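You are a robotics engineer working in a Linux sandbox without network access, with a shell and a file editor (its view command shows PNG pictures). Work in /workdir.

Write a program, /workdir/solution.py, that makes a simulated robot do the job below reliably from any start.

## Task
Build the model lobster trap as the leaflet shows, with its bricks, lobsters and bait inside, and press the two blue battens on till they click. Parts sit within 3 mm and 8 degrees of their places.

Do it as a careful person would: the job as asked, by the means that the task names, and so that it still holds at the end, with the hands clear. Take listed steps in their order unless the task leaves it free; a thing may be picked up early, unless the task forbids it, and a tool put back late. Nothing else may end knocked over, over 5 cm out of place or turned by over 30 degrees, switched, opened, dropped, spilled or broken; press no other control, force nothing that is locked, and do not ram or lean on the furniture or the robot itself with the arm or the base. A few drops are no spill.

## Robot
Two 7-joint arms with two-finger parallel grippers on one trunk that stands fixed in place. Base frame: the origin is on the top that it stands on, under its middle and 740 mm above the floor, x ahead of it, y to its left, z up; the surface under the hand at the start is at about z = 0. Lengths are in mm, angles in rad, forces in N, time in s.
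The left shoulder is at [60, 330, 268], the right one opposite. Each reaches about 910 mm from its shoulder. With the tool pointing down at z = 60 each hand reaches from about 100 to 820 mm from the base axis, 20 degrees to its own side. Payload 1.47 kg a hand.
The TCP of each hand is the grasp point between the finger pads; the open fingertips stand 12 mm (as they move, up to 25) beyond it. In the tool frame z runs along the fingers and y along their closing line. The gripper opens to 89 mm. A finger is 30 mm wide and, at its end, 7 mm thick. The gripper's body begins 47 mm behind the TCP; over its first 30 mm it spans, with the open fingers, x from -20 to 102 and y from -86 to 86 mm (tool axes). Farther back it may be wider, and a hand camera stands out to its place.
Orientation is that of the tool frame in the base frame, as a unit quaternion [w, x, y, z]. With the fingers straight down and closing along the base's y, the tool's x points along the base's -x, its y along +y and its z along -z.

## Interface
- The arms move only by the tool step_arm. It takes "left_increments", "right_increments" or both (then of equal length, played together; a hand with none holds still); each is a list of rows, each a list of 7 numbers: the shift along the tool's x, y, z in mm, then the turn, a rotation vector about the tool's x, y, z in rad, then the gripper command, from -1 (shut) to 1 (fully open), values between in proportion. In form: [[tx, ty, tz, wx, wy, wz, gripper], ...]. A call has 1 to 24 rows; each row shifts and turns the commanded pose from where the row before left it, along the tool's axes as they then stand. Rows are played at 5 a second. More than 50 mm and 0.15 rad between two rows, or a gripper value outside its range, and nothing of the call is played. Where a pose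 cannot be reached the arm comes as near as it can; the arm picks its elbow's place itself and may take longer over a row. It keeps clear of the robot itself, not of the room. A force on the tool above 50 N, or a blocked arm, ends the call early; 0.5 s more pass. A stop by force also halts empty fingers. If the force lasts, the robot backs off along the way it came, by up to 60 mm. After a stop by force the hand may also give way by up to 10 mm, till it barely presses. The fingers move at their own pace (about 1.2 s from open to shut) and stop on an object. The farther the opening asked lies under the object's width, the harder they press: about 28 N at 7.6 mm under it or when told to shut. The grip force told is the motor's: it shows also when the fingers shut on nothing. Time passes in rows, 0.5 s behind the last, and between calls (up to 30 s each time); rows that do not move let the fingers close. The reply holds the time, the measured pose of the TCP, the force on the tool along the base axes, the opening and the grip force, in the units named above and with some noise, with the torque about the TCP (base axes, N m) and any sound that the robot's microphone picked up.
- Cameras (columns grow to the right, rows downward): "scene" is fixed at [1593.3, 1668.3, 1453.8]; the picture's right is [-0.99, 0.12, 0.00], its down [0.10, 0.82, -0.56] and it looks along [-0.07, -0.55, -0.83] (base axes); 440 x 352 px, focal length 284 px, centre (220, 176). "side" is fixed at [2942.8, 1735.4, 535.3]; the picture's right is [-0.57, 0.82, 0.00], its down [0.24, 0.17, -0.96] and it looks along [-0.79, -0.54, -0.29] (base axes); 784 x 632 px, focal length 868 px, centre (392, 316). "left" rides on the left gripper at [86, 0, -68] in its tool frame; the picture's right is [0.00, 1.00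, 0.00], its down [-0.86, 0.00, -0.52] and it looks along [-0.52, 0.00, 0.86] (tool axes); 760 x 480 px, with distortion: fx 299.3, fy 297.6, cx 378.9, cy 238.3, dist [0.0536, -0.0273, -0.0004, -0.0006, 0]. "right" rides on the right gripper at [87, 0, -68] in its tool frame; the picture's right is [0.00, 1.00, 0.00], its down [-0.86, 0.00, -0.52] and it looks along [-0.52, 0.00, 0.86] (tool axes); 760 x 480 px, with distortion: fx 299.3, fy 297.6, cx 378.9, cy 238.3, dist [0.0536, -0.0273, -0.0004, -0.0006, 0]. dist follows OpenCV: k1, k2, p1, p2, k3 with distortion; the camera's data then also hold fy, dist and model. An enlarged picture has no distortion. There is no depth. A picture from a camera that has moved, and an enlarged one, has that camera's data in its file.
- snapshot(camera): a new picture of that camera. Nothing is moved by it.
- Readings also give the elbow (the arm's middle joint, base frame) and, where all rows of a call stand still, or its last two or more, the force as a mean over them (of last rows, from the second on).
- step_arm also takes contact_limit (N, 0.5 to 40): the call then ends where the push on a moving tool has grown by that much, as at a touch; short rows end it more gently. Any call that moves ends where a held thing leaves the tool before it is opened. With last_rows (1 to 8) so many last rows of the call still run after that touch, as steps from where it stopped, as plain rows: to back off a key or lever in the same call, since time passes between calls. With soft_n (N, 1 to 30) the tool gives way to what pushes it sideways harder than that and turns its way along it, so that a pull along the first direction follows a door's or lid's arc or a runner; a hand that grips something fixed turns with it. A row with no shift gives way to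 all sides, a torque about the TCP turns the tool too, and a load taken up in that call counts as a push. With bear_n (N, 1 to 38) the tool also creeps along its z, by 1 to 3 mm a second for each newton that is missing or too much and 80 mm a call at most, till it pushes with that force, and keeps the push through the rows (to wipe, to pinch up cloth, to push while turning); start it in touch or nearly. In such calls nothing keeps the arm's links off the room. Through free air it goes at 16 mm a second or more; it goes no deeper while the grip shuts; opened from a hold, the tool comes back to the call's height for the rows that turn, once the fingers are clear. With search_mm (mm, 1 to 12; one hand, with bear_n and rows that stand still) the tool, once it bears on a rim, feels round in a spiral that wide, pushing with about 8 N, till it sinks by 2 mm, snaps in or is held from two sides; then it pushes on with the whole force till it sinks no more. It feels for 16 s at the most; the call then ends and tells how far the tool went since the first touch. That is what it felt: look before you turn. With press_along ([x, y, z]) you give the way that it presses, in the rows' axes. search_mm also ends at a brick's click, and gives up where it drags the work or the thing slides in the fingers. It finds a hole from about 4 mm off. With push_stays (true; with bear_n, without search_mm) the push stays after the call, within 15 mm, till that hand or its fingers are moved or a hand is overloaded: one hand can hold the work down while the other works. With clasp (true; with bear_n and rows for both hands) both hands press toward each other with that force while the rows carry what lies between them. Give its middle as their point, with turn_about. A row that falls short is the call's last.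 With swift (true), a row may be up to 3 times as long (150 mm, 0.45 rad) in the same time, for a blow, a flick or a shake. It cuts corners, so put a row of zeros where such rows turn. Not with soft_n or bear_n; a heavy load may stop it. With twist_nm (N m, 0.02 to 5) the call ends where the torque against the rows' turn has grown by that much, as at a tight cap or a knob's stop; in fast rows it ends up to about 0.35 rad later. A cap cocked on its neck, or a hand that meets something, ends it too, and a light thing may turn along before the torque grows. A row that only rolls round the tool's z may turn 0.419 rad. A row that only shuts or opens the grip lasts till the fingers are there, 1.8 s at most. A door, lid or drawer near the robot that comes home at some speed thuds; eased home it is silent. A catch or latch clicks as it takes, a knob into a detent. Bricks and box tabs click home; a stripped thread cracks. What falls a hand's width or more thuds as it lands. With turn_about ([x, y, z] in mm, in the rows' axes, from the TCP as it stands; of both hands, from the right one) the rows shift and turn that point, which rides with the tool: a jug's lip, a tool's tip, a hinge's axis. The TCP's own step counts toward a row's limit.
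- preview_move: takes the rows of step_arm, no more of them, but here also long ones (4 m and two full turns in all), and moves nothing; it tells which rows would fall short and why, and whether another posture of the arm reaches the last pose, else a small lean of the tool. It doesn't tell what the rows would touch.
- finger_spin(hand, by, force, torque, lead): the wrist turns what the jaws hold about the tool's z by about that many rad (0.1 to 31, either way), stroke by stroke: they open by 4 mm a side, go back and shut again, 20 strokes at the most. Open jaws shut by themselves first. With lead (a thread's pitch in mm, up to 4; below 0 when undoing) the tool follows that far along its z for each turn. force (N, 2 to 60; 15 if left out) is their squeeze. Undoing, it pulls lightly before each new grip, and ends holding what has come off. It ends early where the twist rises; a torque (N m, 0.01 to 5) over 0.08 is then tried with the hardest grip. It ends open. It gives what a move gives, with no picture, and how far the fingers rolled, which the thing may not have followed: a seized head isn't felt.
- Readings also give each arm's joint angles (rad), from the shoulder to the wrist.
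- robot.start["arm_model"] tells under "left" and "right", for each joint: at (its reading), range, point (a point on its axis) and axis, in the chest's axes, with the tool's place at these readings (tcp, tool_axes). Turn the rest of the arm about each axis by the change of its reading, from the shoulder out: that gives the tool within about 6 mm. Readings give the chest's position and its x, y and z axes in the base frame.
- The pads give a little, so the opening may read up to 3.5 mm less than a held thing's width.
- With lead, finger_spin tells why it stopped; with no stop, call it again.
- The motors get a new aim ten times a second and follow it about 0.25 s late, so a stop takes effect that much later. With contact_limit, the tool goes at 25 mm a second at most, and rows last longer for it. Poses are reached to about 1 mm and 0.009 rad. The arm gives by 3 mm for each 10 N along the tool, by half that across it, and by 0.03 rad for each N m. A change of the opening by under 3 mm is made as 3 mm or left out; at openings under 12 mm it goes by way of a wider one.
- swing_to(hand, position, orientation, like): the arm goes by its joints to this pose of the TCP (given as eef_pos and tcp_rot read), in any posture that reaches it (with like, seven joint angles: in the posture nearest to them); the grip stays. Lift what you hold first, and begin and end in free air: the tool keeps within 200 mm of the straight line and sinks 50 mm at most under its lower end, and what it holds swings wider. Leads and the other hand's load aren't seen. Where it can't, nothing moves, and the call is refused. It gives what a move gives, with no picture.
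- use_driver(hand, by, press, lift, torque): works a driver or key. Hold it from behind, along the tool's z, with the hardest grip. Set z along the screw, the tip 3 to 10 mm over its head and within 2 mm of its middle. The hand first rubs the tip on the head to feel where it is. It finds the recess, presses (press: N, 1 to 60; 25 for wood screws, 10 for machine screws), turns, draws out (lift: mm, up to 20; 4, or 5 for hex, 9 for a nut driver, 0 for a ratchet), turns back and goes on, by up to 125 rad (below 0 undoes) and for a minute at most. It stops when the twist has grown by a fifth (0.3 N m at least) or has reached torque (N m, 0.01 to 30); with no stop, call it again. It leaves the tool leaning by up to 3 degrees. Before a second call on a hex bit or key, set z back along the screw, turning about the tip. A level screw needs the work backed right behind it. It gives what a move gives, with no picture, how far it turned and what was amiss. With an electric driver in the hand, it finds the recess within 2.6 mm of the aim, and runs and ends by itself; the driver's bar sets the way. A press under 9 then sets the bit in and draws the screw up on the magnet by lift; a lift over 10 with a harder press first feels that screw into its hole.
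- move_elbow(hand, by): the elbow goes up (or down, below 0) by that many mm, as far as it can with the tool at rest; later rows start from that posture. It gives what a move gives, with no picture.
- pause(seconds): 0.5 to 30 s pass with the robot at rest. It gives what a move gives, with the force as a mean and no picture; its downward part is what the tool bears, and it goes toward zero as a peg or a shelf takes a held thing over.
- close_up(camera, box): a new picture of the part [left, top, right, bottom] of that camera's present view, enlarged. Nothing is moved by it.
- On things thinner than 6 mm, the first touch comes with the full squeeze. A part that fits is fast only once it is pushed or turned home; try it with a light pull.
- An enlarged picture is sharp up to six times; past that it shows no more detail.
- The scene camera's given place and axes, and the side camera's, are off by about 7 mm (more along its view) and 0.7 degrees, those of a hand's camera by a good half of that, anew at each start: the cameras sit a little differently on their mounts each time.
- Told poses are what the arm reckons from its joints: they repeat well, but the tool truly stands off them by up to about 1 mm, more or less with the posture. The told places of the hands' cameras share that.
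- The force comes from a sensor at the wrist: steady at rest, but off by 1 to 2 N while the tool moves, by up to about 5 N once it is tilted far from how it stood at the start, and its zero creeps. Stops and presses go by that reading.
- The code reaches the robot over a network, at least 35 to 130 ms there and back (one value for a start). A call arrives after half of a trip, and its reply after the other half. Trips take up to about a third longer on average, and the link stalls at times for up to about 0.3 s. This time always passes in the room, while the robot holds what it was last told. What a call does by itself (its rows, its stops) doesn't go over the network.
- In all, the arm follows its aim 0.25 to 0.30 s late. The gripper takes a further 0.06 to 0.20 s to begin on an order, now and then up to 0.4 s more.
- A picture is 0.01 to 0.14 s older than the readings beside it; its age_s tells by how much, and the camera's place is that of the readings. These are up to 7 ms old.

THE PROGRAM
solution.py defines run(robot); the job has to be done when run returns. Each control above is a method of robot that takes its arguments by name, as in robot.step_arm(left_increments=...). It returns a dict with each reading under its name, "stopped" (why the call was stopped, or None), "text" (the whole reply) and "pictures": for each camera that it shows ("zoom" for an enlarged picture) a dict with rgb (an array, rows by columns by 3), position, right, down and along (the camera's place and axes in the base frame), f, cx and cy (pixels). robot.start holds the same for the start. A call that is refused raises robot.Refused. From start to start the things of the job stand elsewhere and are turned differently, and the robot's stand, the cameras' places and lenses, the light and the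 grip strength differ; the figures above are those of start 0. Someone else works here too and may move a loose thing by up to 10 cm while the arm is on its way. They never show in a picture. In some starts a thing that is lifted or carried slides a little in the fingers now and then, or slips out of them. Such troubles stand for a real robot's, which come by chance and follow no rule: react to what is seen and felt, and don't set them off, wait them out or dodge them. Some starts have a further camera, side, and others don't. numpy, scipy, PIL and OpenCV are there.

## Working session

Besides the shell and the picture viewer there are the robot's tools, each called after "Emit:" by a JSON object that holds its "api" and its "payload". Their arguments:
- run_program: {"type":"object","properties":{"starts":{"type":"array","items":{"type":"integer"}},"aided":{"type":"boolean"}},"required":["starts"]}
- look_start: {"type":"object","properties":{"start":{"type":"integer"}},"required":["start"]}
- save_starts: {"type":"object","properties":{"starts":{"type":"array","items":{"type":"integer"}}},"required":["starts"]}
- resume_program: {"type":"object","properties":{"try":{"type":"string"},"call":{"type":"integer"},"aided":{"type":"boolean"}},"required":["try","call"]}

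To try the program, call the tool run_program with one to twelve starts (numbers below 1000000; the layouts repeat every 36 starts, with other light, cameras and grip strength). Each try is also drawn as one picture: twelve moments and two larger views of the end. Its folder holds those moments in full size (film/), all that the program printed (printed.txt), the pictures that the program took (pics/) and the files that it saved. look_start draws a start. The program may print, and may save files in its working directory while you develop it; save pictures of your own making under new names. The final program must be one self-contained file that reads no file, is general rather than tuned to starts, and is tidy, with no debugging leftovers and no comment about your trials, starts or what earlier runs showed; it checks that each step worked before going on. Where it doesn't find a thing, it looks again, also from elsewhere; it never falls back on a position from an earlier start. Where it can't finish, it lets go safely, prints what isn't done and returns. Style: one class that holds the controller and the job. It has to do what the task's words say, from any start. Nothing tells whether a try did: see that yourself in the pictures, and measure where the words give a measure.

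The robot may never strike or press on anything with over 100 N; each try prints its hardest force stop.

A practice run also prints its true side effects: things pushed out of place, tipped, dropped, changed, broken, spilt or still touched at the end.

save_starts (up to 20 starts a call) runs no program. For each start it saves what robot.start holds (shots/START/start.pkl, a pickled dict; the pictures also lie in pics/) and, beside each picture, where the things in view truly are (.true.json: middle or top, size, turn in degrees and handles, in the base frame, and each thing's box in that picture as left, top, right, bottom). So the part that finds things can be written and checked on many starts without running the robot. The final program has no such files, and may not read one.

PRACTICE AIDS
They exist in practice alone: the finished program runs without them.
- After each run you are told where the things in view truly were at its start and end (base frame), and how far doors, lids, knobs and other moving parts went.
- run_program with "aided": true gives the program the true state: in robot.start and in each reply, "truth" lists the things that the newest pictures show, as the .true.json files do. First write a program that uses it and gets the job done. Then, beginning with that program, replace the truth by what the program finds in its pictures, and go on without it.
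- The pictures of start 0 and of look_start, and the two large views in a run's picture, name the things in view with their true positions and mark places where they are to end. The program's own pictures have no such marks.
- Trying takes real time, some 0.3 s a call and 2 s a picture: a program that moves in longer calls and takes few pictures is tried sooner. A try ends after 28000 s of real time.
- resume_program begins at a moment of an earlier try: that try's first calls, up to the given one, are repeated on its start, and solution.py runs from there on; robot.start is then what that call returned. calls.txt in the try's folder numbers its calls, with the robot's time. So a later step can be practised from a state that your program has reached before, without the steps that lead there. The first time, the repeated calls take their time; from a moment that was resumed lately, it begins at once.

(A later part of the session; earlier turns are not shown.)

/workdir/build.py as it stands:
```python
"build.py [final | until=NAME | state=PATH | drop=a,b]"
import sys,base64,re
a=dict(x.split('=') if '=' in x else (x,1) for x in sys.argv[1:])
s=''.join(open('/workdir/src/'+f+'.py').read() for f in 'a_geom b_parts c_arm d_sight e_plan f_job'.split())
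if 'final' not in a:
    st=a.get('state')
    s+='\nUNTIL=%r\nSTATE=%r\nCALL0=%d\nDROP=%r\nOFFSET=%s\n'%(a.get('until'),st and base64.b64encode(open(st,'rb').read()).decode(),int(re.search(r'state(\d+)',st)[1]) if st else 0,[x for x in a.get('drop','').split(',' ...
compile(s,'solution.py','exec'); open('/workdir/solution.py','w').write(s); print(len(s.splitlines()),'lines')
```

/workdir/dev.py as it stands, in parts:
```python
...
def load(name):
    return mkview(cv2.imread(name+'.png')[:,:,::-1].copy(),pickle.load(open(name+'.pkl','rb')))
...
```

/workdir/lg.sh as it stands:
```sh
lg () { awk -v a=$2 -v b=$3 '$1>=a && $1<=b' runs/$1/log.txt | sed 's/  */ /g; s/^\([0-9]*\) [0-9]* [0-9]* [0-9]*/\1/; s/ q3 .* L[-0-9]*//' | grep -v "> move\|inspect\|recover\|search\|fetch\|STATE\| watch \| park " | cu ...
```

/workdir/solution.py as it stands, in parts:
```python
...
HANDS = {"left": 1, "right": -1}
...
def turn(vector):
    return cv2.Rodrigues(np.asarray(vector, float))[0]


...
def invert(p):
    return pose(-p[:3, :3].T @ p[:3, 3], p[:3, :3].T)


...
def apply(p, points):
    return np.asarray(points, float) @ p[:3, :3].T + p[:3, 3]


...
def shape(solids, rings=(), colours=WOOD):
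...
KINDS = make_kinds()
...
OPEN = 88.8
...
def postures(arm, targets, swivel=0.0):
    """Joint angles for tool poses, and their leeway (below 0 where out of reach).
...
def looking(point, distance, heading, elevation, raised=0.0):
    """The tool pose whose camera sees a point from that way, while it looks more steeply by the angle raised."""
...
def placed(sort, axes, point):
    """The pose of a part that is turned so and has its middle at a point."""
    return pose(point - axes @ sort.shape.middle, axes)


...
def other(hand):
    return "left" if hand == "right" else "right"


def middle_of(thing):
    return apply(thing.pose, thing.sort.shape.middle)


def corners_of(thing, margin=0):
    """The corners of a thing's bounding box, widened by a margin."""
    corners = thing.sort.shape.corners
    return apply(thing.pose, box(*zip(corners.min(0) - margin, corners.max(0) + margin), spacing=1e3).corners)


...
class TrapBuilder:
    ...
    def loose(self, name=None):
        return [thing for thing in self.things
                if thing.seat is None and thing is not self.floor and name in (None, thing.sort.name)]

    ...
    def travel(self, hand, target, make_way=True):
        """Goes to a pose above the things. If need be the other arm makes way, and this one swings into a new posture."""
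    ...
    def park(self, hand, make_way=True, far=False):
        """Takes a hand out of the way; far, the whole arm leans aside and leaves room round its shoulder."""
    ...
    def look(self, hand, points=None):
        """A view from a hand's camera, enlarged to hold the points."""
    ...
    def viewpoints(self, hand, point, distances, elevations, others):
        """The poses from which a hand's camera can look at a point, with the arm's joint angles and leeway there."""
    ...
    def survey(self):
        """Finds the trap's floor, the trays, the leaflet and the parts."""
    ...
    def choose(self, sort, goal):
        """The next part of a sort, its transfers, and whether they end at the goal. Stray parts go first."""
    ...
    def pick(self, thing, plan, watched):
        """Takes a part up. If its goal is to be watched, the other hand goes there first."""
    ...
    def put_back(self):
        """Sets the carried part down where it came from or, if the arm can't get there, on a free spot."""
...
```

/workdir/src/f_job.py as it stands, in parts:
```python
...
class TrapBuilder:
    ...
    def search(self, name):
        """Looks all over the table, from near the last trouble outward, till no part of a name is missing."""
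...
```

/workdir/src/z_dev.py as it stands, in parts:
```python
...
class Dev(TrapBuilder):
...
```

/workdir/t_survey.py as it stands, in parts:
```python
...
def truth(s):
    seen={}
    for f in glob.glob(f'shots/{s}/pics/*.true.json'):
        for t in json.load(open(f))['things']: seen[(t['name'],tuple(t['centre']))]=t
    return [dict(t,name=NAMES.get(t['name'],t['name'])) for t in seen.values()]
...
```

View /workdir/runs/025_start43/film.png

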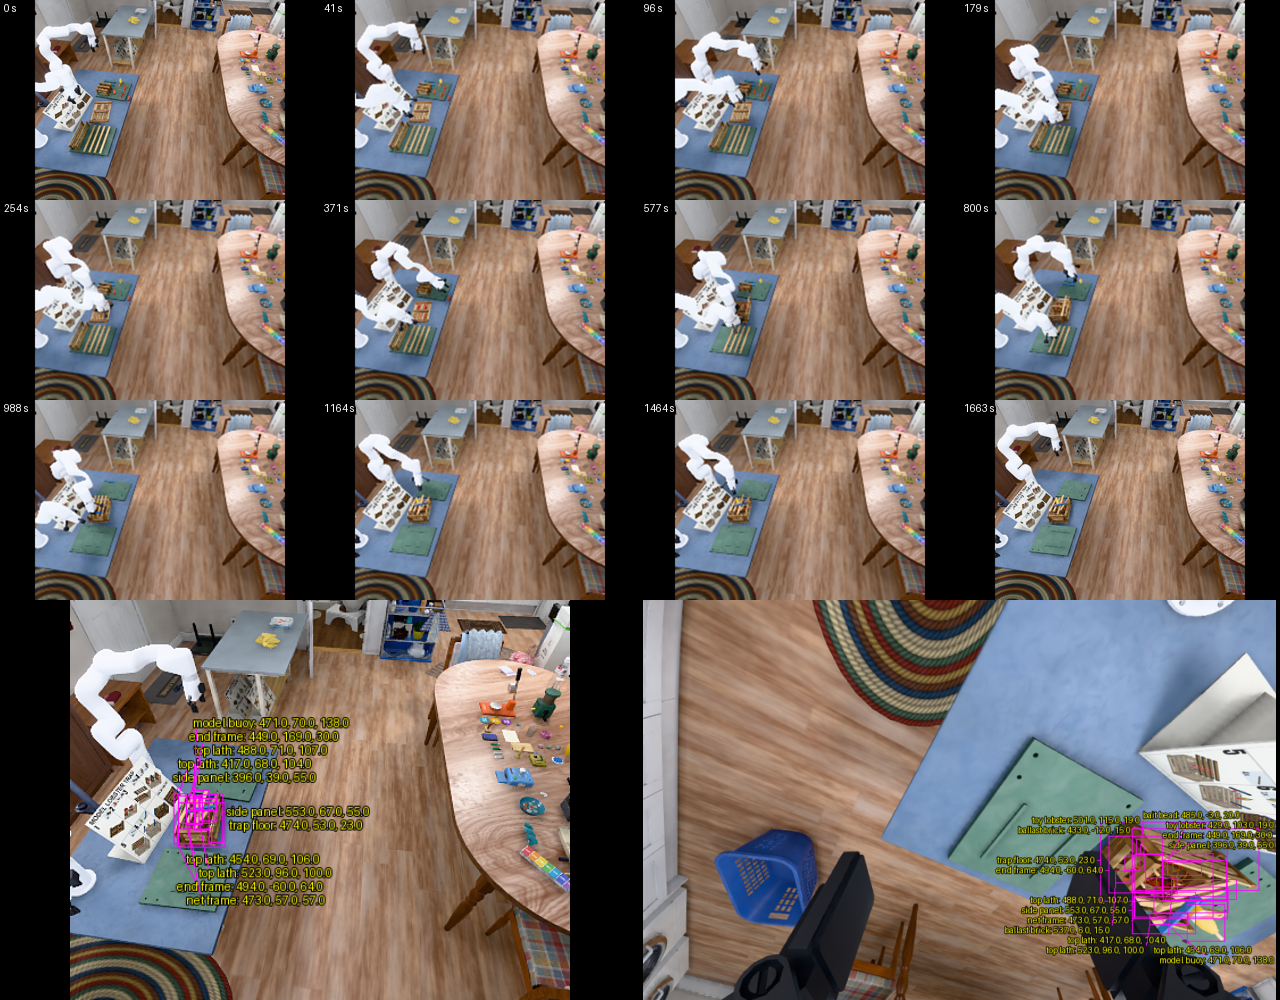

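```bash
cd /workdir && ls runs/025_start43 | head -30; python - <<'E'
import pickle,glob,re
for n in (172,174,176,178,179,180,181):
    try: t=pickle.load(open(f'runs/025_start43/truth{n}.pkl','rb'))
    except Exception as e: print(n,e); continue
    print(n)
    for x in t: print('   ',{k:v for k,v in x.items() if k not in('box','size','boxes')})
E
```

```text
calls.txt
film.png
fits.pkl
log.txt
printed.txt
solution.py
state118.pkl
state140.pkl
state156.pkl
state199.pkl
state224.pkl
state245.pkl
state269.pkl
state291.pkl
state311.pkl
state348.pkl
state370.pkl
state390.pkl
state410.pkl
state431.pkl
state45.pkl
state452.pkl
state473.pkl
state503.pkl
state586.pkl
state605.pkl
state621.pkl
state637.pkl
state653.pkl
state669.pkl
172
    {'name': 'trap floor', 'centre': [474.0, 53.0, 23.0], 'yaw': 100.0, 'tilt': 0, 'foot_top_z': [0.0, 46.0]}
    {'name': 'side panel', 'centre': [553.0, 67.0, 55.0], 'yaw': 100.0, 'tilt': 0, 'foot_top_z': [9.0, 101.0]}
    {'name': 'side panel', 'centre': [396.0, 39.0, 55.0], 'yaw': 100.0, 'tilt': 0, 'foot_top_z': [9.0, 101.0]}
    {'name': 'top lath', 'centre': [421.0, 44.0, 107.0], 'yaw': 100.0, 'tilt': 0, 'foot_top_z': [103.0, 111.0]}
    {'name': 'top lath', 'centre': [456.0, 49.0, 107.0], 'yaw': 100.0, 'tilt': 0, 'foot_top_z': [103.0, 111.0]}
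    {'name': 'top lath', 'centre': [491.0, 55.0, 107.0], 'yaw': 101.0, 'tilt': 0, 'foot_top_z': [103.0, 111.0]}
    {'name': 'top lath', 'centre': [527.0, 62.0, 107.0], 'yaw': 100.0, 'tilt': 0, 'foot_top_z': [103.0, 111.0]}
    {'name': 'end frame', 'centre': [494.0, -61.0, 64.0], 'yaw': -80.0, 'tilt': 1, 'foot_top_z': [9.0, 119.0]}
    {'name': 'end frame', 'centre': [449.0, 169.0, 30.0], 'yaw': 100.0, 'tilt': 83, 'foot_top_z': [15.0, 45.0]}
    {'name': 'net frame', 'centre': [474.0, 53.0, 56.0], 'yaw': -80.0, 'tilt': 0, 'foot_top_z': [9.0, 103.0]}
    {'name': 'ballast brick', 'centre': [433.0, -12.0, 15.0], 'yaw': -80.0, 'tilt': 180, 'foot_top_z': [6.0, 24.0]}
    {'name': 'toy lobster', 'centre': [429.0, 103.0, 19.0], 'yaw': 100.0, 'tilt': 0, 'foot_top_z': [7.0, 31.0]}
    {'name': 'ballast brick', 'centre': [537.0, 6.0, 15.0], 'yaw': -80.0, 'tilt': 0, 'foot_top_z': [6.0, 24.0]}
    {'name': 'toy lobster', 'centre': [501.0, 115.0, 19.0], 'yaw': 99.0, 'tilt': 0, 'foot_top_z': [7.0, 31.0]}
    {'name': 'bait bead', 'centre': [485.0, -3.0, 20.0], 'yaw': -118.0, 'tilt': 0, 'foot_top_z': [6.0, 34.0]}
    {'name': 'model buoy', 'centre': [474.0, 53.0, 138.0], 'yaw': -176.0, 'tilt': 0, 'foot_top_z': [93.0, 183.0]}
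174
    {'name': 'trap floor', 'centre': [474.0, 53.0, 23.0], 'yaw': 100.0, 'tilt': 0, 'foot_top_z': [0.0, 46.0]}
    {'name': 'side panel', 'centre': [553.0, 67.0, 55.0], 'yaw': 100.0, 'tilt': 0, 'foot_top_z': [9.0, 101.0]}
    {'name': 'side panel', 'centre': [396.0, 39.0, 55.0], 'yaw': 100.0, 'tilt': 0, 'foot_top_z': [9.0, 101.0]}
    {'name': 'top lath', 'centre': [421.0, 44.0, 107.0], 'yaw': 100.0, 'tilt': 0, 'foot_top_z': [103.0, 111.0]}
    {'name': 'top lath', 'centre': [456.0, 49.0, 107.0], 'yaw': 100.0, 'tilt': 0, 'foot_top_z': [103.0, 111.0]}
    {'name': 'top lath', 'centre': [491.0, 55.0, 107.0], 'yaw': 101.0, 'tilt': 0, 'foot_top_z': [103.0, 111.0]}
    {'name': 'top lath', 'centre': [527.0, 62.0, 107.0], 'yaw': 100.0, 'tilt': 0, 'foot_top_z': [103.0, 111.0]}
    {'name': 'end frame', 'centre': [494.0, -61.0, 64.0], 'yaw': -80.0, 'tilt': 1, 'foot_top_z': [9.0, 119.0]}
    {'name': 'end frame', 'centre': [449.0, 169.0, 30.0], 'yaw': 100.0, 'tilt': 83, 'foot_top_z': [15.0, 45.0]}
    {'name': 'net frame', 'centre': [474.0, 53.0, 56.0], 'yaw': -80.0, 'tilt': 0, 'foot_top_z': [9.0, 103.0]}
    {'name': 'ballast brick', 'centre': [433.0, -12.0, 15.0], 'yaw': -80.0, 'tilt': 180, 'foot_top_z': [6.0, 24.0]}
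    {'name': 'toy lobster', 'centre': [429.0, 103.0, 19.0], 'yaw': 100.0, 'tilt': 0, 'foot_top_z': [7.0, 31.0]}
    {'name': 'ballast brick', 'centre': [537.0, 6.0, 15.0], 'yaw': -80.0, 'tilt': 0, 'foot_top_z': [6.0, 24.0]}
    {'name': 'toy lobster', 'centre': [501.0, 115.0, 19.0], 'yaw': 99.0, 'tilt': 0, 'foot_top_z': [7.0, 31.0]}
    {'name': 'bait bead', 'centre': [485.0, -3.0, 20.0], 'yaw': -118.0, 'tilt': 0, 'foot_top_z': [6.0, 34.0]}
    {'name': 'model buoy', 'centre': [474.0, 53.0, 138.0], 'yaw': -176.0, 'tilt': 0, 'foot_top_z': [93.0, 183.0]}
176
    {'name': 'trap floor', 'centre': [474.0, 53.0, 23.0], 'yaw': 100.0, 'tilt': 0, 'foot_top_z': [0.0, 46.0]}
    {'name': 'side panel', 'centre': [553.0, 67.0, 55.0], 'yaw': 100.0, 'tilt': 0, 'foot_top_z': [9.0, 101.0]}
    {'name': 'side panel', 'centre': [396.0, 39.0, 55.0], 'yaw': 100.0, 'tilt': 0, 'foot_top_z': [9.0, 101.0]}
    {'name': 'top lath', 'centre': [421.0, 44.0, 107.0], 'yaw': 100.0, 'tilt': 0, 'foot_top_z': [103.0, 111.0]}
    {'name': 'top lath', 'centre': [456.0, 49.0, 107.0], 'yaw': 100.0, 'tilt': 0, 'foot_top_z': [103.0, 111.0]}
    {'name': 'top lath', 'centre': [491.0, 55.0, 107.0], 'yaw': 101.0, 'tilt': 0, 'foot_top_z': [103.0, 111.0]}
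    {'name': 'top lath', 'centre': [527.0, 62.0, 107.0], 'yaw': 100.0, 'tilt': 0, 'foot_top_z': [103.0, 111.0]}
    {'name': 'end frame', 'centre': [494.0, -61.0, 64.0], 'yaw': -80.0, 'tilt': 1, 'foot_top_z': [9.0, 119.0]}
    {'name': 'end frame', 'centre': [449.0, 169.0, 30.0], 'yaw': 100.0, 'tilt': 83, 'foot_top_z': [15.0, 45.0]}
    {'name': 'net frame', 'centre': [474.0, 53.0, 56.0], 'yaw': -80.0, 'tilt': 0, 'foot_top_z': [9.0, 103.0]}
    {'name': 'ballast brick', 'centre': [433.0, -12.0, 15.0], 'yaw': -80.0, 'tilt': 180, 'foot_top_z': [6.0, 24.0]}
    {'name': 'toy lobster', 'centre': [429.0, 103.0, 19.0], 'yaw': 100.0, 'tilt': 0, 'foot_top_z': [7.0, 31.0]}
    {'name': 'ballast brick', 'centre': [537.0, 6.0, 15.0], 'yaw': -80.0, 'tilt': 0, 'foot_top_z': [6.0, 24.0]}
    {'name': 'toy lobster', 'centre': [501.0, 115.0, 19.0], 'yaw': 99.0, 'tilt': 0, 'foot_top_z': [7.0, 31.0]}
    {'name': 'bait bead', 'centre': [485.0, -3.0, 20.0], 'yaw': -118.0, 'tilt': 0, 'foot_top_z': [6.0, 34.0]}
    {'name': 'model buoy', 'centre': [474.0, 53.0, 138.0], 'yaw': -176.0, 'tilt': 0, 'foot_top_z': [93.0, 183.0]}
178
    {'name': 'trap floor', 'centre': [474.0, 53.0, 23.0], 'yaw': 100.0, 'tilt': 0, 'foot_top_z': [0.0, 46.0]}
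    {'name': 'side panel', 'centre': [553.0, 67.0, 55.0], 'yaw': 100.0, 'tilt': 0, 'foot_top_z': [9.0, 101.0]}
    {'name': 'side panel', 'centre': [396.0, 39.0, 55.0], 'yaw': 100.0, 'tilt': 0, 'foot_top_z': [9.0, 101.0]}
    {'name': 'top lath', 'centre': [422.0, 44.0, 107.0], 'yaw': 100.0, 'tilt': 0, 'foot_top_z': [103.0, 111.0]}
    {'name': 'top lath', 'centre': [456.0, 50.0, 107.0], 'yaw': 100.0, 'tilt': 0, 'foot_top_z': [103.0, 111.0]}
    {'name': 'top lath', 'centre': [491.0, 55.0, 107.0], 'yaw': 101.0, 'tilt': 0, 'foot_top_z': [103.0, 111.0]}
    {'name': 'top lath', 'centre': [527.0, 62.0, 107.0], 'yaw': 100.0, 'tilt': 0, 'foot_top_z': [103.0, 111.0]}
    {'name': 'end frame', 'centre': [494.0, -60.0, 64.0], 'yaw': -80.0, 'tilt': 0, 'foot_top_z': [9.0, 119.0]}
    {'name': 'end frame', 'centre': [449.0, 169.0, 30.0], 'yaw': 100.0, 'tilt': 83, 'foot_top_z': [15.0, 45.0]}
    {'name': 'net frame', 'centre': [474.0, 53.0, 56.0], 'yaw': -80.0, 'tilt': 0, 'foot_top_z': [9.0, 103.0]}
    {'name': 'ballast brick', 'centre': [433.0, -12.0, 15.0], 'yaw': -80.0, 'tilt': 180, 'foot_top_z': [6.0, 24.0]}
    {'name': 'toy lobster', 'centre': [429.0, 103.0, 19.0], 'yaw': 100.0, 'tilt': 0, 'foot_top_z': [7.0, 31.0]}
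    {'name': 'ballast brick', 'centre': [537.0, 6.0, 15.0], 'yaw': -80.0, 'tilt': 0, 'foot_top_z': [6.0, 24.0]}
    {'name': 'toy lobster', 'centre': [501.0, 115.0, 19.0], 'yaw': 99.0, 'tilt': 0, 'foot_top_z': [7.0, 31.0]}
    {'name': 'bait bead', 'centre': [485.0, -3.0, 20.0], 'yaw': -118.0, 'tilt': 0, 'foot_top_z': [6.0, 34.0]}
    {'name': 'model buoy', 'centre': [474.0, 53.0, 138.0], 'yaw': -176.0, 'tilt': 0, 'foot_top_z': [93.0, 183.0]}
179
    {'name': 'trap floor', 'centre': [474.0, 53.0, 23.0], 'yaw': 100.0, 'tilt': 0, 'foot_top_z': [0.0, 46.0]}
    {'name': 'side panel', 'centre': [553.0, 67.0, 55.0], 'yaw': 100.0, 'tilt': 0, 'foot_top_z': [9.0, 101.0]}
    {'name': 'side panel', 'centre': [396.0, 39.0, 55.0], 'yaw': 100.0, 'tilt': 0, 'foot_top_z': [9.0, 101.0]}
    {'name': 'top lath', 'centre': [417.0, 68.0, 104.0], 'yaw': 103.0, 'tilt': 21, 'foot_top_z': [54.0, 154.0]}
    {'name': 'top lath', 'centre': [454.0, 69.0, 106.0], 'yaw': 105.0, 'tilt': 21, 'foot_top_z': [57.0, 155.0]}
    {'name': 'top lath', 'centre': [488.0, 71.0, 107.0], 'yaw': 101.0, 'tilt': 5, 'foot_top_z': [91.0, 123.0]}
    {'name': 'top lath', 'centre': [523.0, 96.0, 100.0], 'yaw': 95.0, 'tilt': 21, 'foot_top_z': [50.0, 150.0]}
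    {'name': 'end frame', 'centre': [494.0, -60.0, 64.0], 'yaw': -80.0, 'tilt': 0, 'foot_top_z': [9.0, 119.0]}
    {'name': 'end frame', 'centre': [449.0, 169.0, 30.0], 'yaw': 100.0, 'tilt': 83, 'foot_top_z': [15.0, 45.0]}
    {'name': 'net frame', 'centre': [473.0, 57.0, 57.0], 'yaw': -80.0, 'tilt': 5, 'foot_top_z': [9.0, 104.0]}
    {'name': 'ballast brick', 'centre': [433.0, -12.0, 15.0], 'yaw': -80.0, 'tilt': 180, 'foot_top_z': [6.0, 24.0]}
    {'name': 'toy lobster', 'centre': [429.0, 103.0, 19.0], 'yaw': 100.0, 'tilt': 0, 'foot_top_z': [7.0, 31.0]}
    {'name': 'ballast brick', 'centre': [537.0, 6.0, 15.0], 'yaw': -80.0, 'tilt': 0, 'foot_top_z': [6.0, 24.0]}
    {'name': 'toy lobster', 'centre': [501.0, 115.0, 19.0], 'yaw': 100.0, 'tilt': 0, 'foot_top_z': [7.0, 31.0]}
    {'name': 'bait bead', 'centre': [485.0, -3.0, 20.0], 'yaw': -118.0, 'tilt': 0, 'foot_top_z': [6.0, 34.0]}
    {'name': 'model buoy', 'centre': [471.0, 70.0, 138.0], 'yaw': 176.0, 'tilt': 13, 'foot_top_z': [90.0, 186.0]}
180
    {'name': 'trap floor', 'centre': [474.0, 53.0, 23.0], 'yaw': 100.0, 'tilt': 0, 'foot_top_z': [0.0, 46.0]}
    {'name': 'side panel', 'centre': [553.0, 67.0, 55.0], 'yaw': 100.0, 'tilt': 0, 'foot_top_z': [9.0, 101.0]}
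    {'name': 'side panel', 'centre': [396.0, 39.0, 55.0], 'yaw': 100.0, 'tilt': 0, 'foot_top_z': [9.0, 101.0]}
    {'name': 'top lath', 'centre': [417.0, 68.0, 104.0], 'yaw': 103.0, 'tilt': 21, 'foot_top_z': [54.0, 154.0]}
    {'name': 'top lath', 'centre': [454.0, 69.0, 106.0], 'yaw': 105.0, 'tilt': 21, 'foot_top_z': [57.0, 155.0]}
    {'name': 'top lath', 'centre': [488.0, 71.0, 107.0], 'yaw': 101.0, 'tilt': 5, 'foot_top_z': [91.0, 123.0]}
    {'name': 'top lath', 'centre': [523.0, 96.0, 100.0], 'yaw': 95.0, 'tilt': 21, 'foot_top_z': [50.0, 150.0]}
    {'name': 'end frame', 'centre': [494.0, -60.0, 64.0], 'yaw': -80.0, 'tilt': 0, 'foot_top_z': [9.0, 119.0]}
    {'name': 'end frame', 'centre': [449.0, 169.0, 30.0], 'yaw': 100.0, 'tilt': 83, 'foot_top_z': [15.0, 45.0]}
    {'name': 'net frame', 'centre': [473.0, 57.0, 57.0], 'yaw': -80.0, 'tilt': 5, 'foot_top_z': [9.0, 104.0]}
    {'name': 'ballast brick', 'centre': [433.0, -12.0, 15.0], 'yaw': -80.0, 'tilt': 180, 'foot_top_z': [6.0, 24.0]}
    {'name': 'toy lobster', 'centre': [429.0, 103.0, 19.0], 'yaw': 100.0, 'tilt': 0, 'foot_top_z': [7.0, 31.0]}
    {'name': 'ballast brick', 'centre': [537.0, 6.0, 15.0], 'yaw': -80.0, 'tilt': 0, 'foot_top_z': [6.0, 24.0]}
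    {'name': 'toy lobster', 'centre': [501.0, 115.0, 19.0], 'yaw': 100.0, 'tilt': 0, 'foot_top_z': [7.0, 31.0]}
    {'name': 'bait bead', 'centre': [485.0, -3.0, 20.0], 'yaw': -118.0, 'tilt': 0, 'foot_top_z': [6.0, 34.0]}
    {'name': 'model buoy', 'centre': [471.0, 70.0, 138.0], 'yaw': 176.0, 'tilt': 13, 'foot_top_z': [90.0, 186.0]}
181
    {'name': 'trap floor', 'centre': [474.0, 53.0, 23.0], 'yaw': 100.0, 'tilt': 0, 'foot_top_z': [0.0, 46.0]}
    {'name': 'side panel', 'centre': [553.0, 67.0, 55.0], 'yaw': 100.0, 'tilt': 0, 'foot_top_z': [9.0, 101.0]}
    {'name': 'side panel', 'centre': [396.0, 39.0, 55.0], 'yaw': 100.0, 'tilt': 0, 'foot_top_z': [9.0, 101.0]}
    {'name': 'top lath', 'centre': [417.0, 68.0, 104.0], 'yaw': 103.0, 'tilt': 21, 'foot_top_z': [54.0, 154.0]}
    {'name': 'top lath', 'centre': [454.0, 69.0, 106.0], 'yaw': 105.0, 'tilt': 21, 'foot_top_z': [57.0, 155.0]}
    {'name': 'top lath', 'centre': [488.0, 71.0, 107.0], 'yaw': 101.0, 'tilt': 5, 'foot_top_z': [91.0, 123.0]}
    {'name': 'top lath', 'centre': [523.0, 96.0, 100.0], 'yaw': 95.0, 'tilt': 21, 'foot_top_z': [50.0, 150.0]}
    {'name': 'end frame', 'centre': [494.0, -60.0, 64.0], 'yaw': -80.0, 'tilt': 0, 'foot_top_z': [9.0, 119.0]}
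    {'name': 'end frame', 'centre': [449.0, 169.0, 30.0], 'yaw': 100.0, 'tilt': 83, 'foot_top_z': [15.0, 45.0]}
    {'name': 'net frame', 'centre': [473.0, 57.0, 57.0], 'yaw': -80.0, 'tilt': 5, 'foot_top_z': [9.0, 104.0]}
    {'name': 'ballast brick', 'centre': [433.0, -12.0, 15.0], 'yaw': -80.0, 'tilt': 180, 'foot_top_z': [6.0, 24.0]}
    {'name': 'toy lobster', 'centre': [429.0, 103.0, 19.0], 'yaw': 100.0, 'tilt': 0, 'foot_top_z': [7.0, 31.0]}
    {'name': 'ballast brick', 'centre': [537.0, 6.0, 15.0], 'yaw': -80.0, 'tilt': 0, 'foot_top_z': [6.0, 24.0]}
    {'name': 'toy lobster', 'centre': [501.0, 115.0, 19.0], 'yaw': 100.0, 'tilt': 0, 'foot_top_z': [7.0, 31.0]}
    {'name': 'bait bead', 'centre': [485.0, -3.0, 20.0], 'yaw': -118.0, 'tilt': 0, 'foot_top_z': [6.0, 34.0]}
    {'name': 'model buoy', 'centre': [471.0, 70.0, 138.0], 'yaw': 176.0, 'tilt': 13, 'foot_top_z': [90.0, 186.0]}
```

```bash
cd /workdir && cat > tr.py <<'E'
"tr.py RUN NAME : changes of the true pose of things with that name, by picture number"
import pickle,glob,re,sys
run,name=sys.argv[1:3]; last=None
for n in sorted(int(re.search(r'truth(\d+)',f)[1]) for f in glob.glob(f'runs/{run}/truth*.pkl')):
    t=pickle.load(open(f'runs/{run}/truth{n}.pkl','rb'))
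    s=[(x['centre'],x.get('yaw'),x.get('tilt')) for x in t if name in x['name']]
    if s and s!=last: print(n,s); last=s
E
python tr.py 025_start43 "end frame" | tail -22; . ./lg.sh; lg 025_start43 269 312 150
```

```text
0 [([423.0, 270.0, 61.0], 87.0, 0), ([427.0, 359.0, 61.0], 87.0, 0)]
88 [([493.0, -61.0, 197.0], -80.0, 0), ([427.0, 359.0, 61.0], 87.0, 0)]
90 [([495.0, -61.0, 84.0], -80.0, 0), ([427.0, 359.0, 61.0], 87.0, 0)]
92 [([494.0, -60.0, 64.0], -80.0, 0), ([427.0, 359.0, 61.0], 87.0, 0)]
96 [([494.0, -60.0, 64.0], -80.0, 0), ([454.0, 166.0, 195.0], 99.0, 0)]
98 [([494.0, -60.0, 64.0], -80.0, 0), ([454.0, 167.0, 85.0], 100.0, 1)]
100 [([494.0, -60.0, 64.0], -80.0, 0), ([455.0, 167.0, 64.0], 100.0, 0)]
109 [([494.0, -60.0, 64.0], -80.0, 0), ([449.0, 168.0, 30.0], 100.0, 83)]
156 [([494.0, -60.0, 64.0], -80.0, 0), ([449.0, 169.0, 30.0], 100.0, 83)]
171 [([494.0, -61.0, 64.0], -80.0, 1), ([449.0, 169.0, 30.0], 100.0, 83)]
177 [([494.0, -60.0, 64.0], -80.0, 0), ([449.0, 169.0, 30.0], 100.0, 83)]
269 #125 trap [93] sh 0.83 ti 0.93 n 562 d [-0.41 0.72 0.44] deg [ 0.1 -0. -0.12]
269 #126 trap [92] sh 0.84 ti 0.92 n 956 d [ 0.39 -0.85 -0.46] deg [-0.03 0.09 0.09]
269 #127 end frame [92, 93] sh 0.84 ti 1.00 n 1076 d [0.26 0.17 0.32] deg [-0.25 -0.08 -0.21]
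269 DONE end frame
269 fit_in end frame [115. 0. 20.]
269 plan left 0.12 16 26 [427.68 359.86 60.13] z [ 0. 0. -1.] to [454.67 166.54 63. ] z [ 0. 0. -1.] True
269 pick True
270 > step l 24 [427.9 360.2 165.1] e [ 0.3 -0.4 -0.1] F [0.3 0. 0. ] g 25.5 stops so far: 1
271 > step l 2 [428.1 359.9 165. ] e [ 0.5 -0.1 0. ] F [ 0.2 -0.2 0.2] g 25.5 stops so far: 1
272 > step r 11 [538.2 21.8 213.9] e [0.3 0. 0.5] F [-0.4 -0.1 -0.2] g 88.8 stops so far: 1
273 #128 end frame [94] sh 0.87 ti 1.00 n 316 d [-0.22 -0.24 0.03] deg [-0.07 -0.02 -0.17]
274 > step l 3 8 [427.6 359.8 151. ] e [ 0.2 -0.2 -0.8] F [ 0.4 -0.1 0. ] g 25.5 stops so far: 1
275 #129 end frame [95] sh 0.90 ti 1.00 n 314 d [-0.11 0.03 -0.01] deg [-0.06 -0.01 -0.01]
276 > step l 2 8 [427.4 359.3 143.7] e [0.1 0.5 0.5] F [ 0.2 -0.4 0.2] g 25.5 stops so far: 1
277 > step l 11 8 [427.3 360. 106.3] e [ 0. -0.3 -0.2] F [ 0.4 -0.2 0.3] g 25.5 stops so far: 1
278 > step l 1 [427.2 360.3 106.4] e [-0.1 -0.6 -0.3] F [ 0.4 -0.3 -0.1] g 15.9 stops so far: 1
279 > step l 12 [426.9 360. 241.1] e [-0.4 -0.3 -0. ] F [ 0.5 -0.4 -0.4] g 15.9 stops so far: 1
279 insert
280 > step l 10 [453.9 166.1 240.6] e [-0.8 0.3 0.4] F [ 0.2 -0.2 -0.8] g 15.9 stops so far: 1
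282 #130 trap [97] sh 0.83 ti 0.96 n 954 d [-0.6 0.32 0.64] deg [ 0.08 0.01 -0.08]
282 #131 trap [96] sh 0.80 ti 0.92 n 998 d [ 1.06 -0.61 -0.26] deg [-0.03 -0.09 0.08]
282 #132 end frame [96, 97] sh 0.84 ti 0.99 n 926 d [0.28 0. 0.35] deg [-0.28 -0.02 -0.07]
282 #133 end frame [96, 97] sh 0.84 ti 0.99 n 925 d [ 0.29 -0.02 0.36] deg [-0.29 -0.02 -0.06]
283 > step l 23 8 [454.3 166.8 129.8] e [-0.4 -0.9 -0.7] F [ 0.4 -0.6 -0.4] g 15.9 stops so far: 1
285 #134 trap [98, 99] sh 0.84 ti 0.93 n 1263 d [-0.06 0.22 -0.08] deg [-0.03 0.04 -0.05]
285 #135 end frame [98, 99] sh 0.91 ti 0.99 n 943 d [ 0.11 0.03 -0.17] deg [ 0.13 -0. -0.05]
285 #136 end frame [98, 99] sh 0.91 ti 0.99 n 941 d [ 0.11 0.03 -0.18] deg [ 0.13 -0. -0.06]
285 lower [454.77 166.32 109.13] False
286 > step l 3 8 [454.2 166.8 124.2] e [-0.5 -0.6 -0.6] F [ 0. -0.3 -0.4] g 15.9 stops so far: 1
287 > step l 7 6 [455. 166.3 109.4] e [ 0.2 0. -1.8] F [0.1 0.1 0.5] g 15.9 stops so far: 1 | stopped in row 7 (left hand): TOUCH
287 release
288 > step l 1 [455.1 166.3 109.3] e [0.1 0. 0.1] F [ 0.5 -0.1 0.2] g 20.7 stops so far: 1
289 > step l 9 [455.1 166.1 165.3] e [ 0.1 0.2 -0.2] F [ 0.3 -0.6 -0.2] g 20.7 stops so far: 1
289 confirm left [115. 0. 20.]
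291 #137 trap [101] sh 0.84 ti 0.94 n 987 d [-0.98 0.54 0.51] deg [ 0.11 0.01 -0.14]
291 #138 trap [100] sh 0.78 ti 0.91 n 936 d [ 1.11 -0.25 -0.05] deg [-0.07 -0.03 0.13]
291 #139 end frame [100, 101] sh 0.82 ti 1.00 n 1075 d [0.04 0.17 0.08] deg [-0.15 -0.11 -0.04]
291 DONE end frame
291 fit_in net frame [ 0. 0. 20.]
291 plan left 0.12 16 26 [425.29 315.2 52.41] z [ 0. 0. -1.] to [475.05 53.52 55. ] z [-0. -0. -1.] True
291 pick True
292 > step l 9 [424.3 315. 164.3] e [-0.9 0.1 0.7] F [ 0.3 -0.3 -0.1] g 25.5 stops so far: 1
293 > step r 9 [ 503.1 -110.3 205.6] e [-0.4 0.8 1.1] F [ 0. -0.2 0. ] g 88.8 stops so far: 1
294 #140 net frame [102] sh 0.96 ti 1.00 n 192 d [ 0.29 -0.24 -0.04] deg [-0.03 0.01 -0.17]
295 > step l 6 8 [425.6 315. 134.2] e [ 0.1 -0.2 0.1] F [ 0.5 -0.3 0.2] g 25.5 stops so far: 1
296 #141 net frame [103] sh 0.96 ti 0.96 n 196 d [-0.17 -0.11 -0.01] deg [-0.04 0.02 -0.02]
297 > step l 2 8 [426. 315. 129.] e [ 0.6 -0.3 -0.7] F [ 0.4 -0.2 0. ] g 25.5 stops so far: 1
298 > step l 7 8 [425. 314.9 106.1] e [-0.4 -0.1 0.3] F [ 0.3 -0.3 0. ] g 25.5 stops so far: 1
299 > step l 1 [425. 314.9 106. ] e [-0.4 -0.1 0.4] F [ 0.4 -0.1 -0.1] g 15.9 stops so far: 1
300 > step l 12 [425.2 314.7 241.3] e [-0.2 0.1 -0.3] F [ 0.3 -0.5 -0.3] g 15.9 stops so far: 1
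300 insert
300 FORCED DROP
301 > step l 4 [429.6 289.8 240.5] e [-0.3 0.1 0.8] F [ 0.1 0.2 -1. ] g 15.9 stops so far: 1
302 > step l 1 [429.3 289.7 241.1] e [-0.6 0.3 0.2] F [ 0.2 -0.4 -0.2] g 24.4 heard: thud | stops so far: 1
303 > step l 1 [429.3 289.7 241. ] e [-0.6 0.3 0.3] F [ 0.2 -0.4 0. ] g 0.0 stops so far: 1
303 SETBACK the net frame slipped out of the fingers
304 > step l 2 [429.3 289.7 241. ] e [0. 0. 0.] F [ 0.1 -0.5 -0.2] g 0.0 stops so far: 1
305 > step r 2 [ 503.2 -110.4 205.6] e [0. 0. 0.] F [-0.2 -0.4 -0.2] g 88.8 stops so far: 1
305 review [429.3 289.7 241. ]
306 > step l 18 [382.4 208.9 257.7] e [-0.6 0.2 -0.5] F [ 0.5 -0.5 -0.2] g 88.8 stops so far: 1
308 > step l 21 [523.3 289.9 257.1] e [-0.1 -0.2 0.2] F [ 0.4 -0.5 -0.1] g 88.8 stops so far: 1
310 > step l 18 [412.6 382.5 256.4] e [ 0.1 -0.3 0.9] F [ 0.2 -0.2 0. ] g 88.8 stops so far: 1
311 #142 trap [104, 105, 106] sh 0.83 ti 0.96 n 1251 d [-0.26 -0.22 0.17] deg [-0.01 -0.02 -0.06]
311 #143 batten [104, 105, 106] sh 0.88 ti 1.00 n 679 d [ 0.52 -0.24 0.33] deg [ 0.03 -0.07 -0.02]
311 #144 batten [104, 105, 106] sh 0.89 ti 1.00 n 758 d [ 0.41 -0.39 0.41] deg [-0.01 -0.04 -0.03]
311 #145 tray [104, 105, 106] sh 0.79 ti 0.83 n 539 d [ 0.22 0.35 -0.18] deg [-0.03 -0.11 -0.07]
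311 locate #146 net frame [104, 105, 106] 0.04/0.18[639. 337. 53.]
311 fallen #147 net frame [104, 105, 106] 0.81/0.99[408. 241. 27.]
311 fit_in net frame [ 0. 0. 20.]
311 handover 
311 plan left 2.96 82 88.8 [407.68 241.07 26.6 ] z [ 0.03 -0. -1. ] to [480. 0. 200.] z [-0. -0.71 -0.71] True
311 plan right 1.76 16 26 [407.68 241.07 26.6 ] z [-0. 0.71 -0.71] to [474.81 53.29 55. ] z [ 0. 0. -1.] True
311 pick False
312 > step l 20 [378.9 244.3 153.3] e [-0. 0.2 -0.1] F [ 0.2 -0.1 0.1] g 88.8 stops so far: 1
```

```bash
cd /workdir && . ./lg.sh; lg 025_start43 312 350 150 | grep -v "^3[0-9]* > step r" | head -50; python tr.py 025_start43 "net frame" | tail -8
```

```text
312 > step l 20 [378.9 244.3 153.3] e [-0. 0.2 -0.1] F [ 0.2 -0.1 0.1] g 88.8 stops so far: 1
313 #148 net frame [107] sh 0.88 ti 1.00 n 494 d [ 0.07 -0.06 0.1 ] deg [0.01 0.11 0.04]
314 > step l 19 8 [379.5 244.5 58.4] e [ 0.4 -0.3 0.4] F [ 0.4 -0.5 0.3] g 88.8 stops so far: 1
315 #149 net frame [108] sh 0.88 ti 0.97 n 485 d [0.17 0.32 0.05] deg [0. 0.13 0.03]
316 > step l 2 8 [379.8 244.9 52.4] e [ 0.4 -0.3 0.6] F [ 0.2 -0.4 0. ] g 88.8 stops so far: 1
317 > step l 6 8 [379.6 244.7 33.9] e [ 0.3 0.1 -0.1] F [ 0.3 -0.4 0.2] g 88.8 stops so far: 1
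318 > step l 1 [379.4 244.5 34.2] e [ 0.2 0.3 -0.4] F [-0.4 0.1 1.4] g 82.1 stops so far: 1
319 > step l 12 [379.3 245.1 157.6] e [-0.1 -0.2 -0.6] F [ 0.4 -0.2 -0.3] g 82.1 stops so far: 1
319 hand_over 
322 > step l 12 [452.7 0.8 209.5] e [0.7 0.2 0.4] F [ 0.4 -0.5 -0.5] g 82.1 stops so far: 1
325 #150 net frame [109, 110] sh 0.76 ti 0.98 n 627 d [-0.61 0.26 0.26] deg [-0.2 -0.18 0.13]
325 #151 net frame [109, 110] sh 0.76 ti 0.98 n 627 d [-0.61 0.26 0.23] deg [-0.21 -0.18 0.1 ]
327 #152 net frame [111] sh 0.89 ti 0.98 n 170 d [-1.12 0.14 -0.08] deg [-0.08 0.06 -0.37]
331 > step l 1 [452.7 0.7 209.4] e [0.7 0.2 0.6] F [ 0.2 -0.5 -0.1] g 87.3 stops so far: 1
332 > step l 21 8 [452.3 72.8 280.7] e [ 0.3 -0.4 -0.8] F [ 0.2 -0.5 -0.1] g 87.3 stops so far: 1
333 > step l 2 [452.1 72.4 280.4] e [ 0.1 -0.3 -0.3] F [ 0.4 -0.7 0. ] g 87.3 stops so far: 1
333 insert
334 > step l 17 [380.6 519.9 379.6] e [0.5 0.4 0.4] F [ 0. -0.6 0.1] g 87.3 stops so far: 1
337 > step l 15 [445.7 217.3 206.3] e [-0.3 -0.2 0.3] F [ 0.2 -0.5 0.2] g 87.3 stops so far: 1
339 #153 trap [113] sh 0.70 ti 0.93 n 897 d [0.22 0.5 0.39] deg [-0.05 -0.02 0.14]
339 #154 trap [112] sh 0.66 ti 0.73 n 917 d [-0.57 -0.84 -0.1 ] deg [ 0.04 0.03 -0.2 ]
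339 #155 net frame [112, 113] sh 0.85 ti 0.99 n 553 d [-0.35 -0.35 0.21] deg [-0.17 -0.07 0.06]
339 #156 net frame [112, 113] sh 0.85 ti 0.99 n 553 d [-0.36 -0.35 0.22] deg [-0.16 -0.08 0.06]
342 #157 trap [114, 115] sh 0.64 ti 0.81 n 972 d [ 0.13 0.11 -0.1 ] deg [ 0.01 -0.03 0.01]
342 #158 net frame [114, 115] sh 0.84 ti 0.99 n 630 d [-0.28 -0.01 0.01] deg [-0.16 0.08 -0.13]
342 #159 net frame [114, 115] sh 0.84 ti 0.99 n 630 d [-0.28 -0.01 0.01] deg [-0.16 0.08 -0.13]
342 lower [459.42 50.4 108.94] False
344 release
346 confirm right [ 0. 0. 20.]
348 #160 trap [117] sh 0.64 ti 0.90 n 754 d [0.4 0.81 0.3 ] deg [-0.06 -0.02 0.2 ]
348 #161 trap [116] sh 0.54 ti 0.78 n 922 d [-0.42 -0.54 -0.23] deg [ 0.04 0. -0.2 ]
348 #162 net frame [116, 117] sh 0.88 ti 1.00 n 691 d [-0.04 0.1 -0.02] deg [ 0.41 -0.06 0.18]
348 DONE net frame
348 fit_in lath [ 0. -54. 102.]
348 plan right 0.78 18 28 [ 489.74 -246.77 29.74] z [-0. -0. -1.] to [527.83 62.43 106. ] z [ 0. 0. -1.] True
348 pick True
0 [([425.0, 314.0, 53.0], 87.0, 0)]
104 [([407.0, 241.0, 28.0], 161.0, 90)]
109 [([479.0, -1.0, 200.0], 90.0, 45)]
112 [([473.0, 54.0, 187.0], -80.0, 1)]
114 [([475.0, 54.0, 77.0], -80.0, 0)]
116 [([474.0, 53.0, 56.0], -80.0, 0)]
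179 [([473.0, 57.0, 57.0], -80.0, 5)]
```

```bash
cd /workdir && python - <<'E'
import glob,re
import numpy as np
n=0;rows=[]
for f in sorted(glob.glob('runs/0[12]*_start*/log.txt')):
    L=open(f).read().split('\n')
    if not any('fit_in' in l for l in L): continue
    n+=sum('DONE' in l for l in L)/17
    for i,l in enumerate(L):
        if 'SETBACK' in l and 'slipped' in l and not any('FORCED' in x for x in L[max(0,i-6):i]):
            st=[x for x in L[:i] if '> step' in x or '> swin' in x]
            pl=[x for x in L[:i] if ' plan ' in x][-1]
            p=np.array(re.search(r'\[([^\]]*)\]',st[-1])[1].split(),float)
            a,b=[np.array(x.split(),float) for x in re.findall(r'\[([^\]]*)\]',pl)[0:3:2]]
            done=sum('DONE' in x for x in L)
            print(f.split('/')[1],l.split('the ')[1].split(' slipped')[0].ljust(10),'z %3.0f from %3.0f togo %3.0f'%(p[2],np.hypot(*(p-a)[:2]),np.hypot(*(p-b)[:2])),'thud' in ''.join(L[i-1:i+4]),done)
print(n)
E
```

```text
Traceback (most recent call last):
  File "<stdin>", line 13, in <module>
ValueError: could not convert string to float: ','
```

```bash
cd /workdir && cat > slips.py <<'E'
import glob,re,sys
import numpy as np
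n=0;rows=[]
num=lambda s: np.array(s.replace(',',' ').split(),float)
for f in sorted(glob.glob('runs/0*_start*/log.txt')):
    if f[5:8]<(sys.argv[1] if len(sys.argv)>1 else '013'): continue
    L=open(f).read().split('\n')
    if not any('fit_in' in l for l in L): continue
    n+=sum('DONE' in l for l in L)/17
    for i,l in enumerate(L):
        if 'SETBACK' in l and 'slipped' in l and not any('FORCED' in x for x in L[max(0,i-6):i]):
          try:
            st=[x for x in L[:i] if '> step' in x or '> swin' in x]
            pl=[x for x in L[:i] if ' plan ' in x][-1]
            p=num(re.search(r'\[([^\]]*)\]',st[-1])[1])
            a,b=[num(x) for x in re.findall(r'\[([^\]]*)\]',pl)[0:3:2]]
            done=sum('DONE' in x for x in L)
            print(f.split('/')[1].ljust(14),l.split('the ')[1].split(' slipped')[0].ljust(10),'z %3.0f from %3.0f togo %3.0f'%(p[2],np.hypot(*(p-a)[:2]),np.hypot(*(p-b)[:2])),done)
          except Exception as e: print(f,e)
print(n)
E
python slips.py
```

```text
014_start0     side panel z 174 from   1 togo 243 17
014_start5     side panel z 191 from   2 togo 335 17
014_start5     lath       z 167 from   0 togo 296 17
014_start7     bead       z 168 from 432 togo   1 17
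014_start7     lath       z 167 from   1 togo 314 17
014_start7     buoy       z 190 from 219 togo 208 17
014_start8     side panel z 198 from   1 togo 246 17
014_start8     end frame  z 234 from   1 togo 288 17
014_start8     batten     z  70 from   1 togo 418 17
015_start1     end frame  z 197 from   1 togo 410 17
015_start6     brick      z 178 from 291 togo  49 17
015_start6     batten     z 125 from   2 togo 427 17
015_start9     brick      z  79 from   1 togo 363 17
015_start9     lath       z 106 from   0 togo 315 17
019_start15    side panel z 156 from   2 togo 359 17
019_start20    end frame  z 184 from   2 togo 407 17
019_start20    net frame  z 242 from   2 togo 252 17
019_start6     lath       z 138 from   0 togo 288 17
019_start6     lath       z 157 from   1 togo 289 17
019_start6     buoy       z 353 from  26 togo 536 17
023_start100   buoy       z 190 from 298 togo 114 17
023_start102   buoy       z 173 from 112 togo 412 17
023_start132   side panel z 160 from   2 togo 282 17
023_start133   brick      z 170 from   1 togo 337 14
023_start133   buoy       z 173 from  95 togo 398 14
023_start27    end frame  z 238 from   2 togo 327 17
023_start27    lath       z 158 from   1 togo 271 17
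023_start59    brick      z  81 from   1 togo 107 17
024_start57    brick      z 165 from 343 togo 168 17
024_start68    lobster    z  78 from   9 togo 282 17
024_start68    lath       z 167 from 317 togo  11 17
024_start68    lath       z 110 from   1 togo 334 17
024_start70    side panel z 198 from   1 togo 246 17
024_start70    buoy       z 191 from 136 togo 262 17
024_start71    brick      z 112 from   1 togo 387 17
024_start71    brick      z 173 from   1 togo 386 17
024_start71    net frame  z 242 from  72 togo 180 17
024_start74    lath       z 158 from   2 togo 314 17
025_start44    net frame  z 381 from 628 togo 416 17
025_start44    lath       z  98 from   1 togo 355 17
025_start47    lath       z 168 from   1 togo 296 17
025_start47    lath       z 121 from   1 togo 330 17
57.82352941176471
```

```bash
cd /workdir && for f in runs/*/log.txt; do awk -v f=$f '/fit_in batten/{b=1} b&&/FORCED|slipped/{d=1} b&&/hand_over|set_down/{h++} b&&/doesn.t click/{n++} b&&/snap/{s++} END{if(d||h||n)print f,"ho",h+0,"noclick",n+0,"snaps",s+0}' $f; done; for s in 41 45; do python - <<E
import pickle,glob,re
L=open('runs/025_start$s/log.txt').read().split('\n')
i=[k for k,l in enumerate(L) if ' press' in l][0]
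n=int(re.search(r'\[(\d+), (\d+)\]',L[i-1])[2])
for x in pickle.load(open(f'runs/025_start$s/truth{n}.pkl','rb')): print(x['name'],x['centre'],x['yaw'],x['tilt'],end=' | ')
print();print()
E
done
```

```text
runs/014_start8/log.txt ho 0 noclick 0 snaps 2
runs/015_start3/log.txt ho 1 noclick 0 snaps 1
runs/015_start6/log.txt ho 0 noclick 0 snaps 2
runs/025_start36/log.txt ho 0 noclick 0 snaps 2
runs/025_start38/log.txt ho 0 noclick 0 snaps 0
runs/025_start41/log.txt ho 1 noclick 9 snaps 0
runs/025_start42/log.txt ho 0 noclick 0 snaps 1
runs/025_start43/log.txt ho 0 noclick 1 snaps 1
runs/025_start44/log.txt ho 0 noclick 0 snaps 2
runs/025_start45/log.txt ho 0 noclick 7 snaps 0
runs/025_start47/log.txt ho 0 noclick 0 snaps 2
runs/025_start48/log.txt ho 0 noclick 0 snaps 2
trap floor [525.0, 27.0, 23.0] 86.0 0 | side panel [605.0, 22.0, 55.0] 86.0 0 | side panel [446.0, 32.0, 55.0] 86.0 0 | top lath [471.0, 29.0, 107.0] -94.0 0 | top lath [543.0, 26.0, 107.0] -94.0 0 | top lath [579.0, 23.0, 107.0] 86.0 0 | top lath [508.0, 28.0, 107.0] -94.0 0 | end frame [532.0, 141.0, 64.0] 86.0 0 | end frame [518.0, -88.0, 64.0] -93.0 0 | net frame [525.0, 27.0, 56.0] 86.0 0 | ballast brick [469.0, -27.0, 15.0] 87.0 0 | toy lobster [493.0, 85.0, 19.0] 86.0 0 | ballast brick [575.0, -34.0, 15.0] -94.0 0 | toy lobster [565.0, 81.0, 19.0] 86.0 0 | bait bead [522.0, -31.0, 20.0] -146.0 0 | model buoy [526.0, 28.0, 138.0] 83.0 0 | 

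trap floor [506.0, 66.0, 23.0] 89.0 0 | side panel [586.0, 65.0, 55.0] 89.0 0 | side panel [425.0, 67.0, 55.0] 89.0 0 | top lath [452.0, 67.0, 107.0] 89.0 0 | top lath [488.0, 67.0, 107.0] 89.0 0 | top lath [560.0, 66.0, 107.0] 89.0 0 | top lath [524.0, 66.0, 107.0] 89.0 0 | end frame [504.0, -49.0, 64.0] -91.0 0 | end frame [507.0, 181.0, 64.0] 89.0 0 | net frame [506.0, 66.0, 56.0] 89.0 0 | ballast brick [558.0, 8.0, 15.0] -91.0 180 | toy lobster [471.0, 123.0, 19.0] 89.0 0 | ballast brick [452.0, 9.0, 15.0] 89.0 0 | toy lobster [542.0, 121.0, 19.0] 89.0 0 | bait bead [505.0, 9.0, 20.0] -158.0 0 | model buoy [506.0, 66.0, 138.0] 166.0 0 | 
```

```bash
cd /workdir && python build.py && cat >> solution.py <<'E'

def _exp(self):
    self.survey()
    def shot(name, hand, pts):
        v = self.look(hand, pts); cv2.imwrite(name + '.png', np.uint8(v.smooth[..., ::-1]))
    for k, b in enumerate(self.loose('brick')):
        tools, joints, room = self.viewpoints('left', middle_of(b), [200], [60], np.zeros((1, 4)))
        self.travel('left', tools[np.argmax(room)]); shot('brick%d' % k, 'left', corners_of(b, 5))
    for name in ('batten', 'lath'):
        sort = KINDS[name]
        thing, plans, final = self.choose(sort, self.floor.pose @ sort.seats[0])
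        hand = plans[0].hand; side = HANDS[hand]
        tools, joints, room = self.viewpoints(hand, middle_of(thing), [200], [60], np.zeros((1, 4)))
        self.travel(hand, tools[np.argmax(room)])
        end = sort.shape.corners[:, 0].max()
        pts = np.array([(end + 3, 12, 12), (end - 60, -12, -2)])
        shot(name + '_top', hand, apply(thing.pose, pts))
        self.pick(thing, plans[0], False)
        self.park(other(hand))
        for f in sort.flips[::3]:
            where = placed(sort, turn(X * -side * 1.2) @ f[:3, :3], np.array([480, 0, 330.]))
            tool = where @ invert(self.load.pose)
            if postures(self.arm[hand], tool[None])[1][0] > 0.2: break
        self.travel(hand, tool)
        where = self.tool(hand) @ self.load.pose
        self.opening[other(hand)] = OPEN
        self.travel(other(hand), looking(apply(where, pts.mean(0)), 230, side * np.pi / 2, 0.3, 0.1))
        shot(name + '_under', other(hand), apply(where, pts))
        self.park(other(hand)); self.put_back()
Dev.build = _exp
E
```

```text
2312 lines
```

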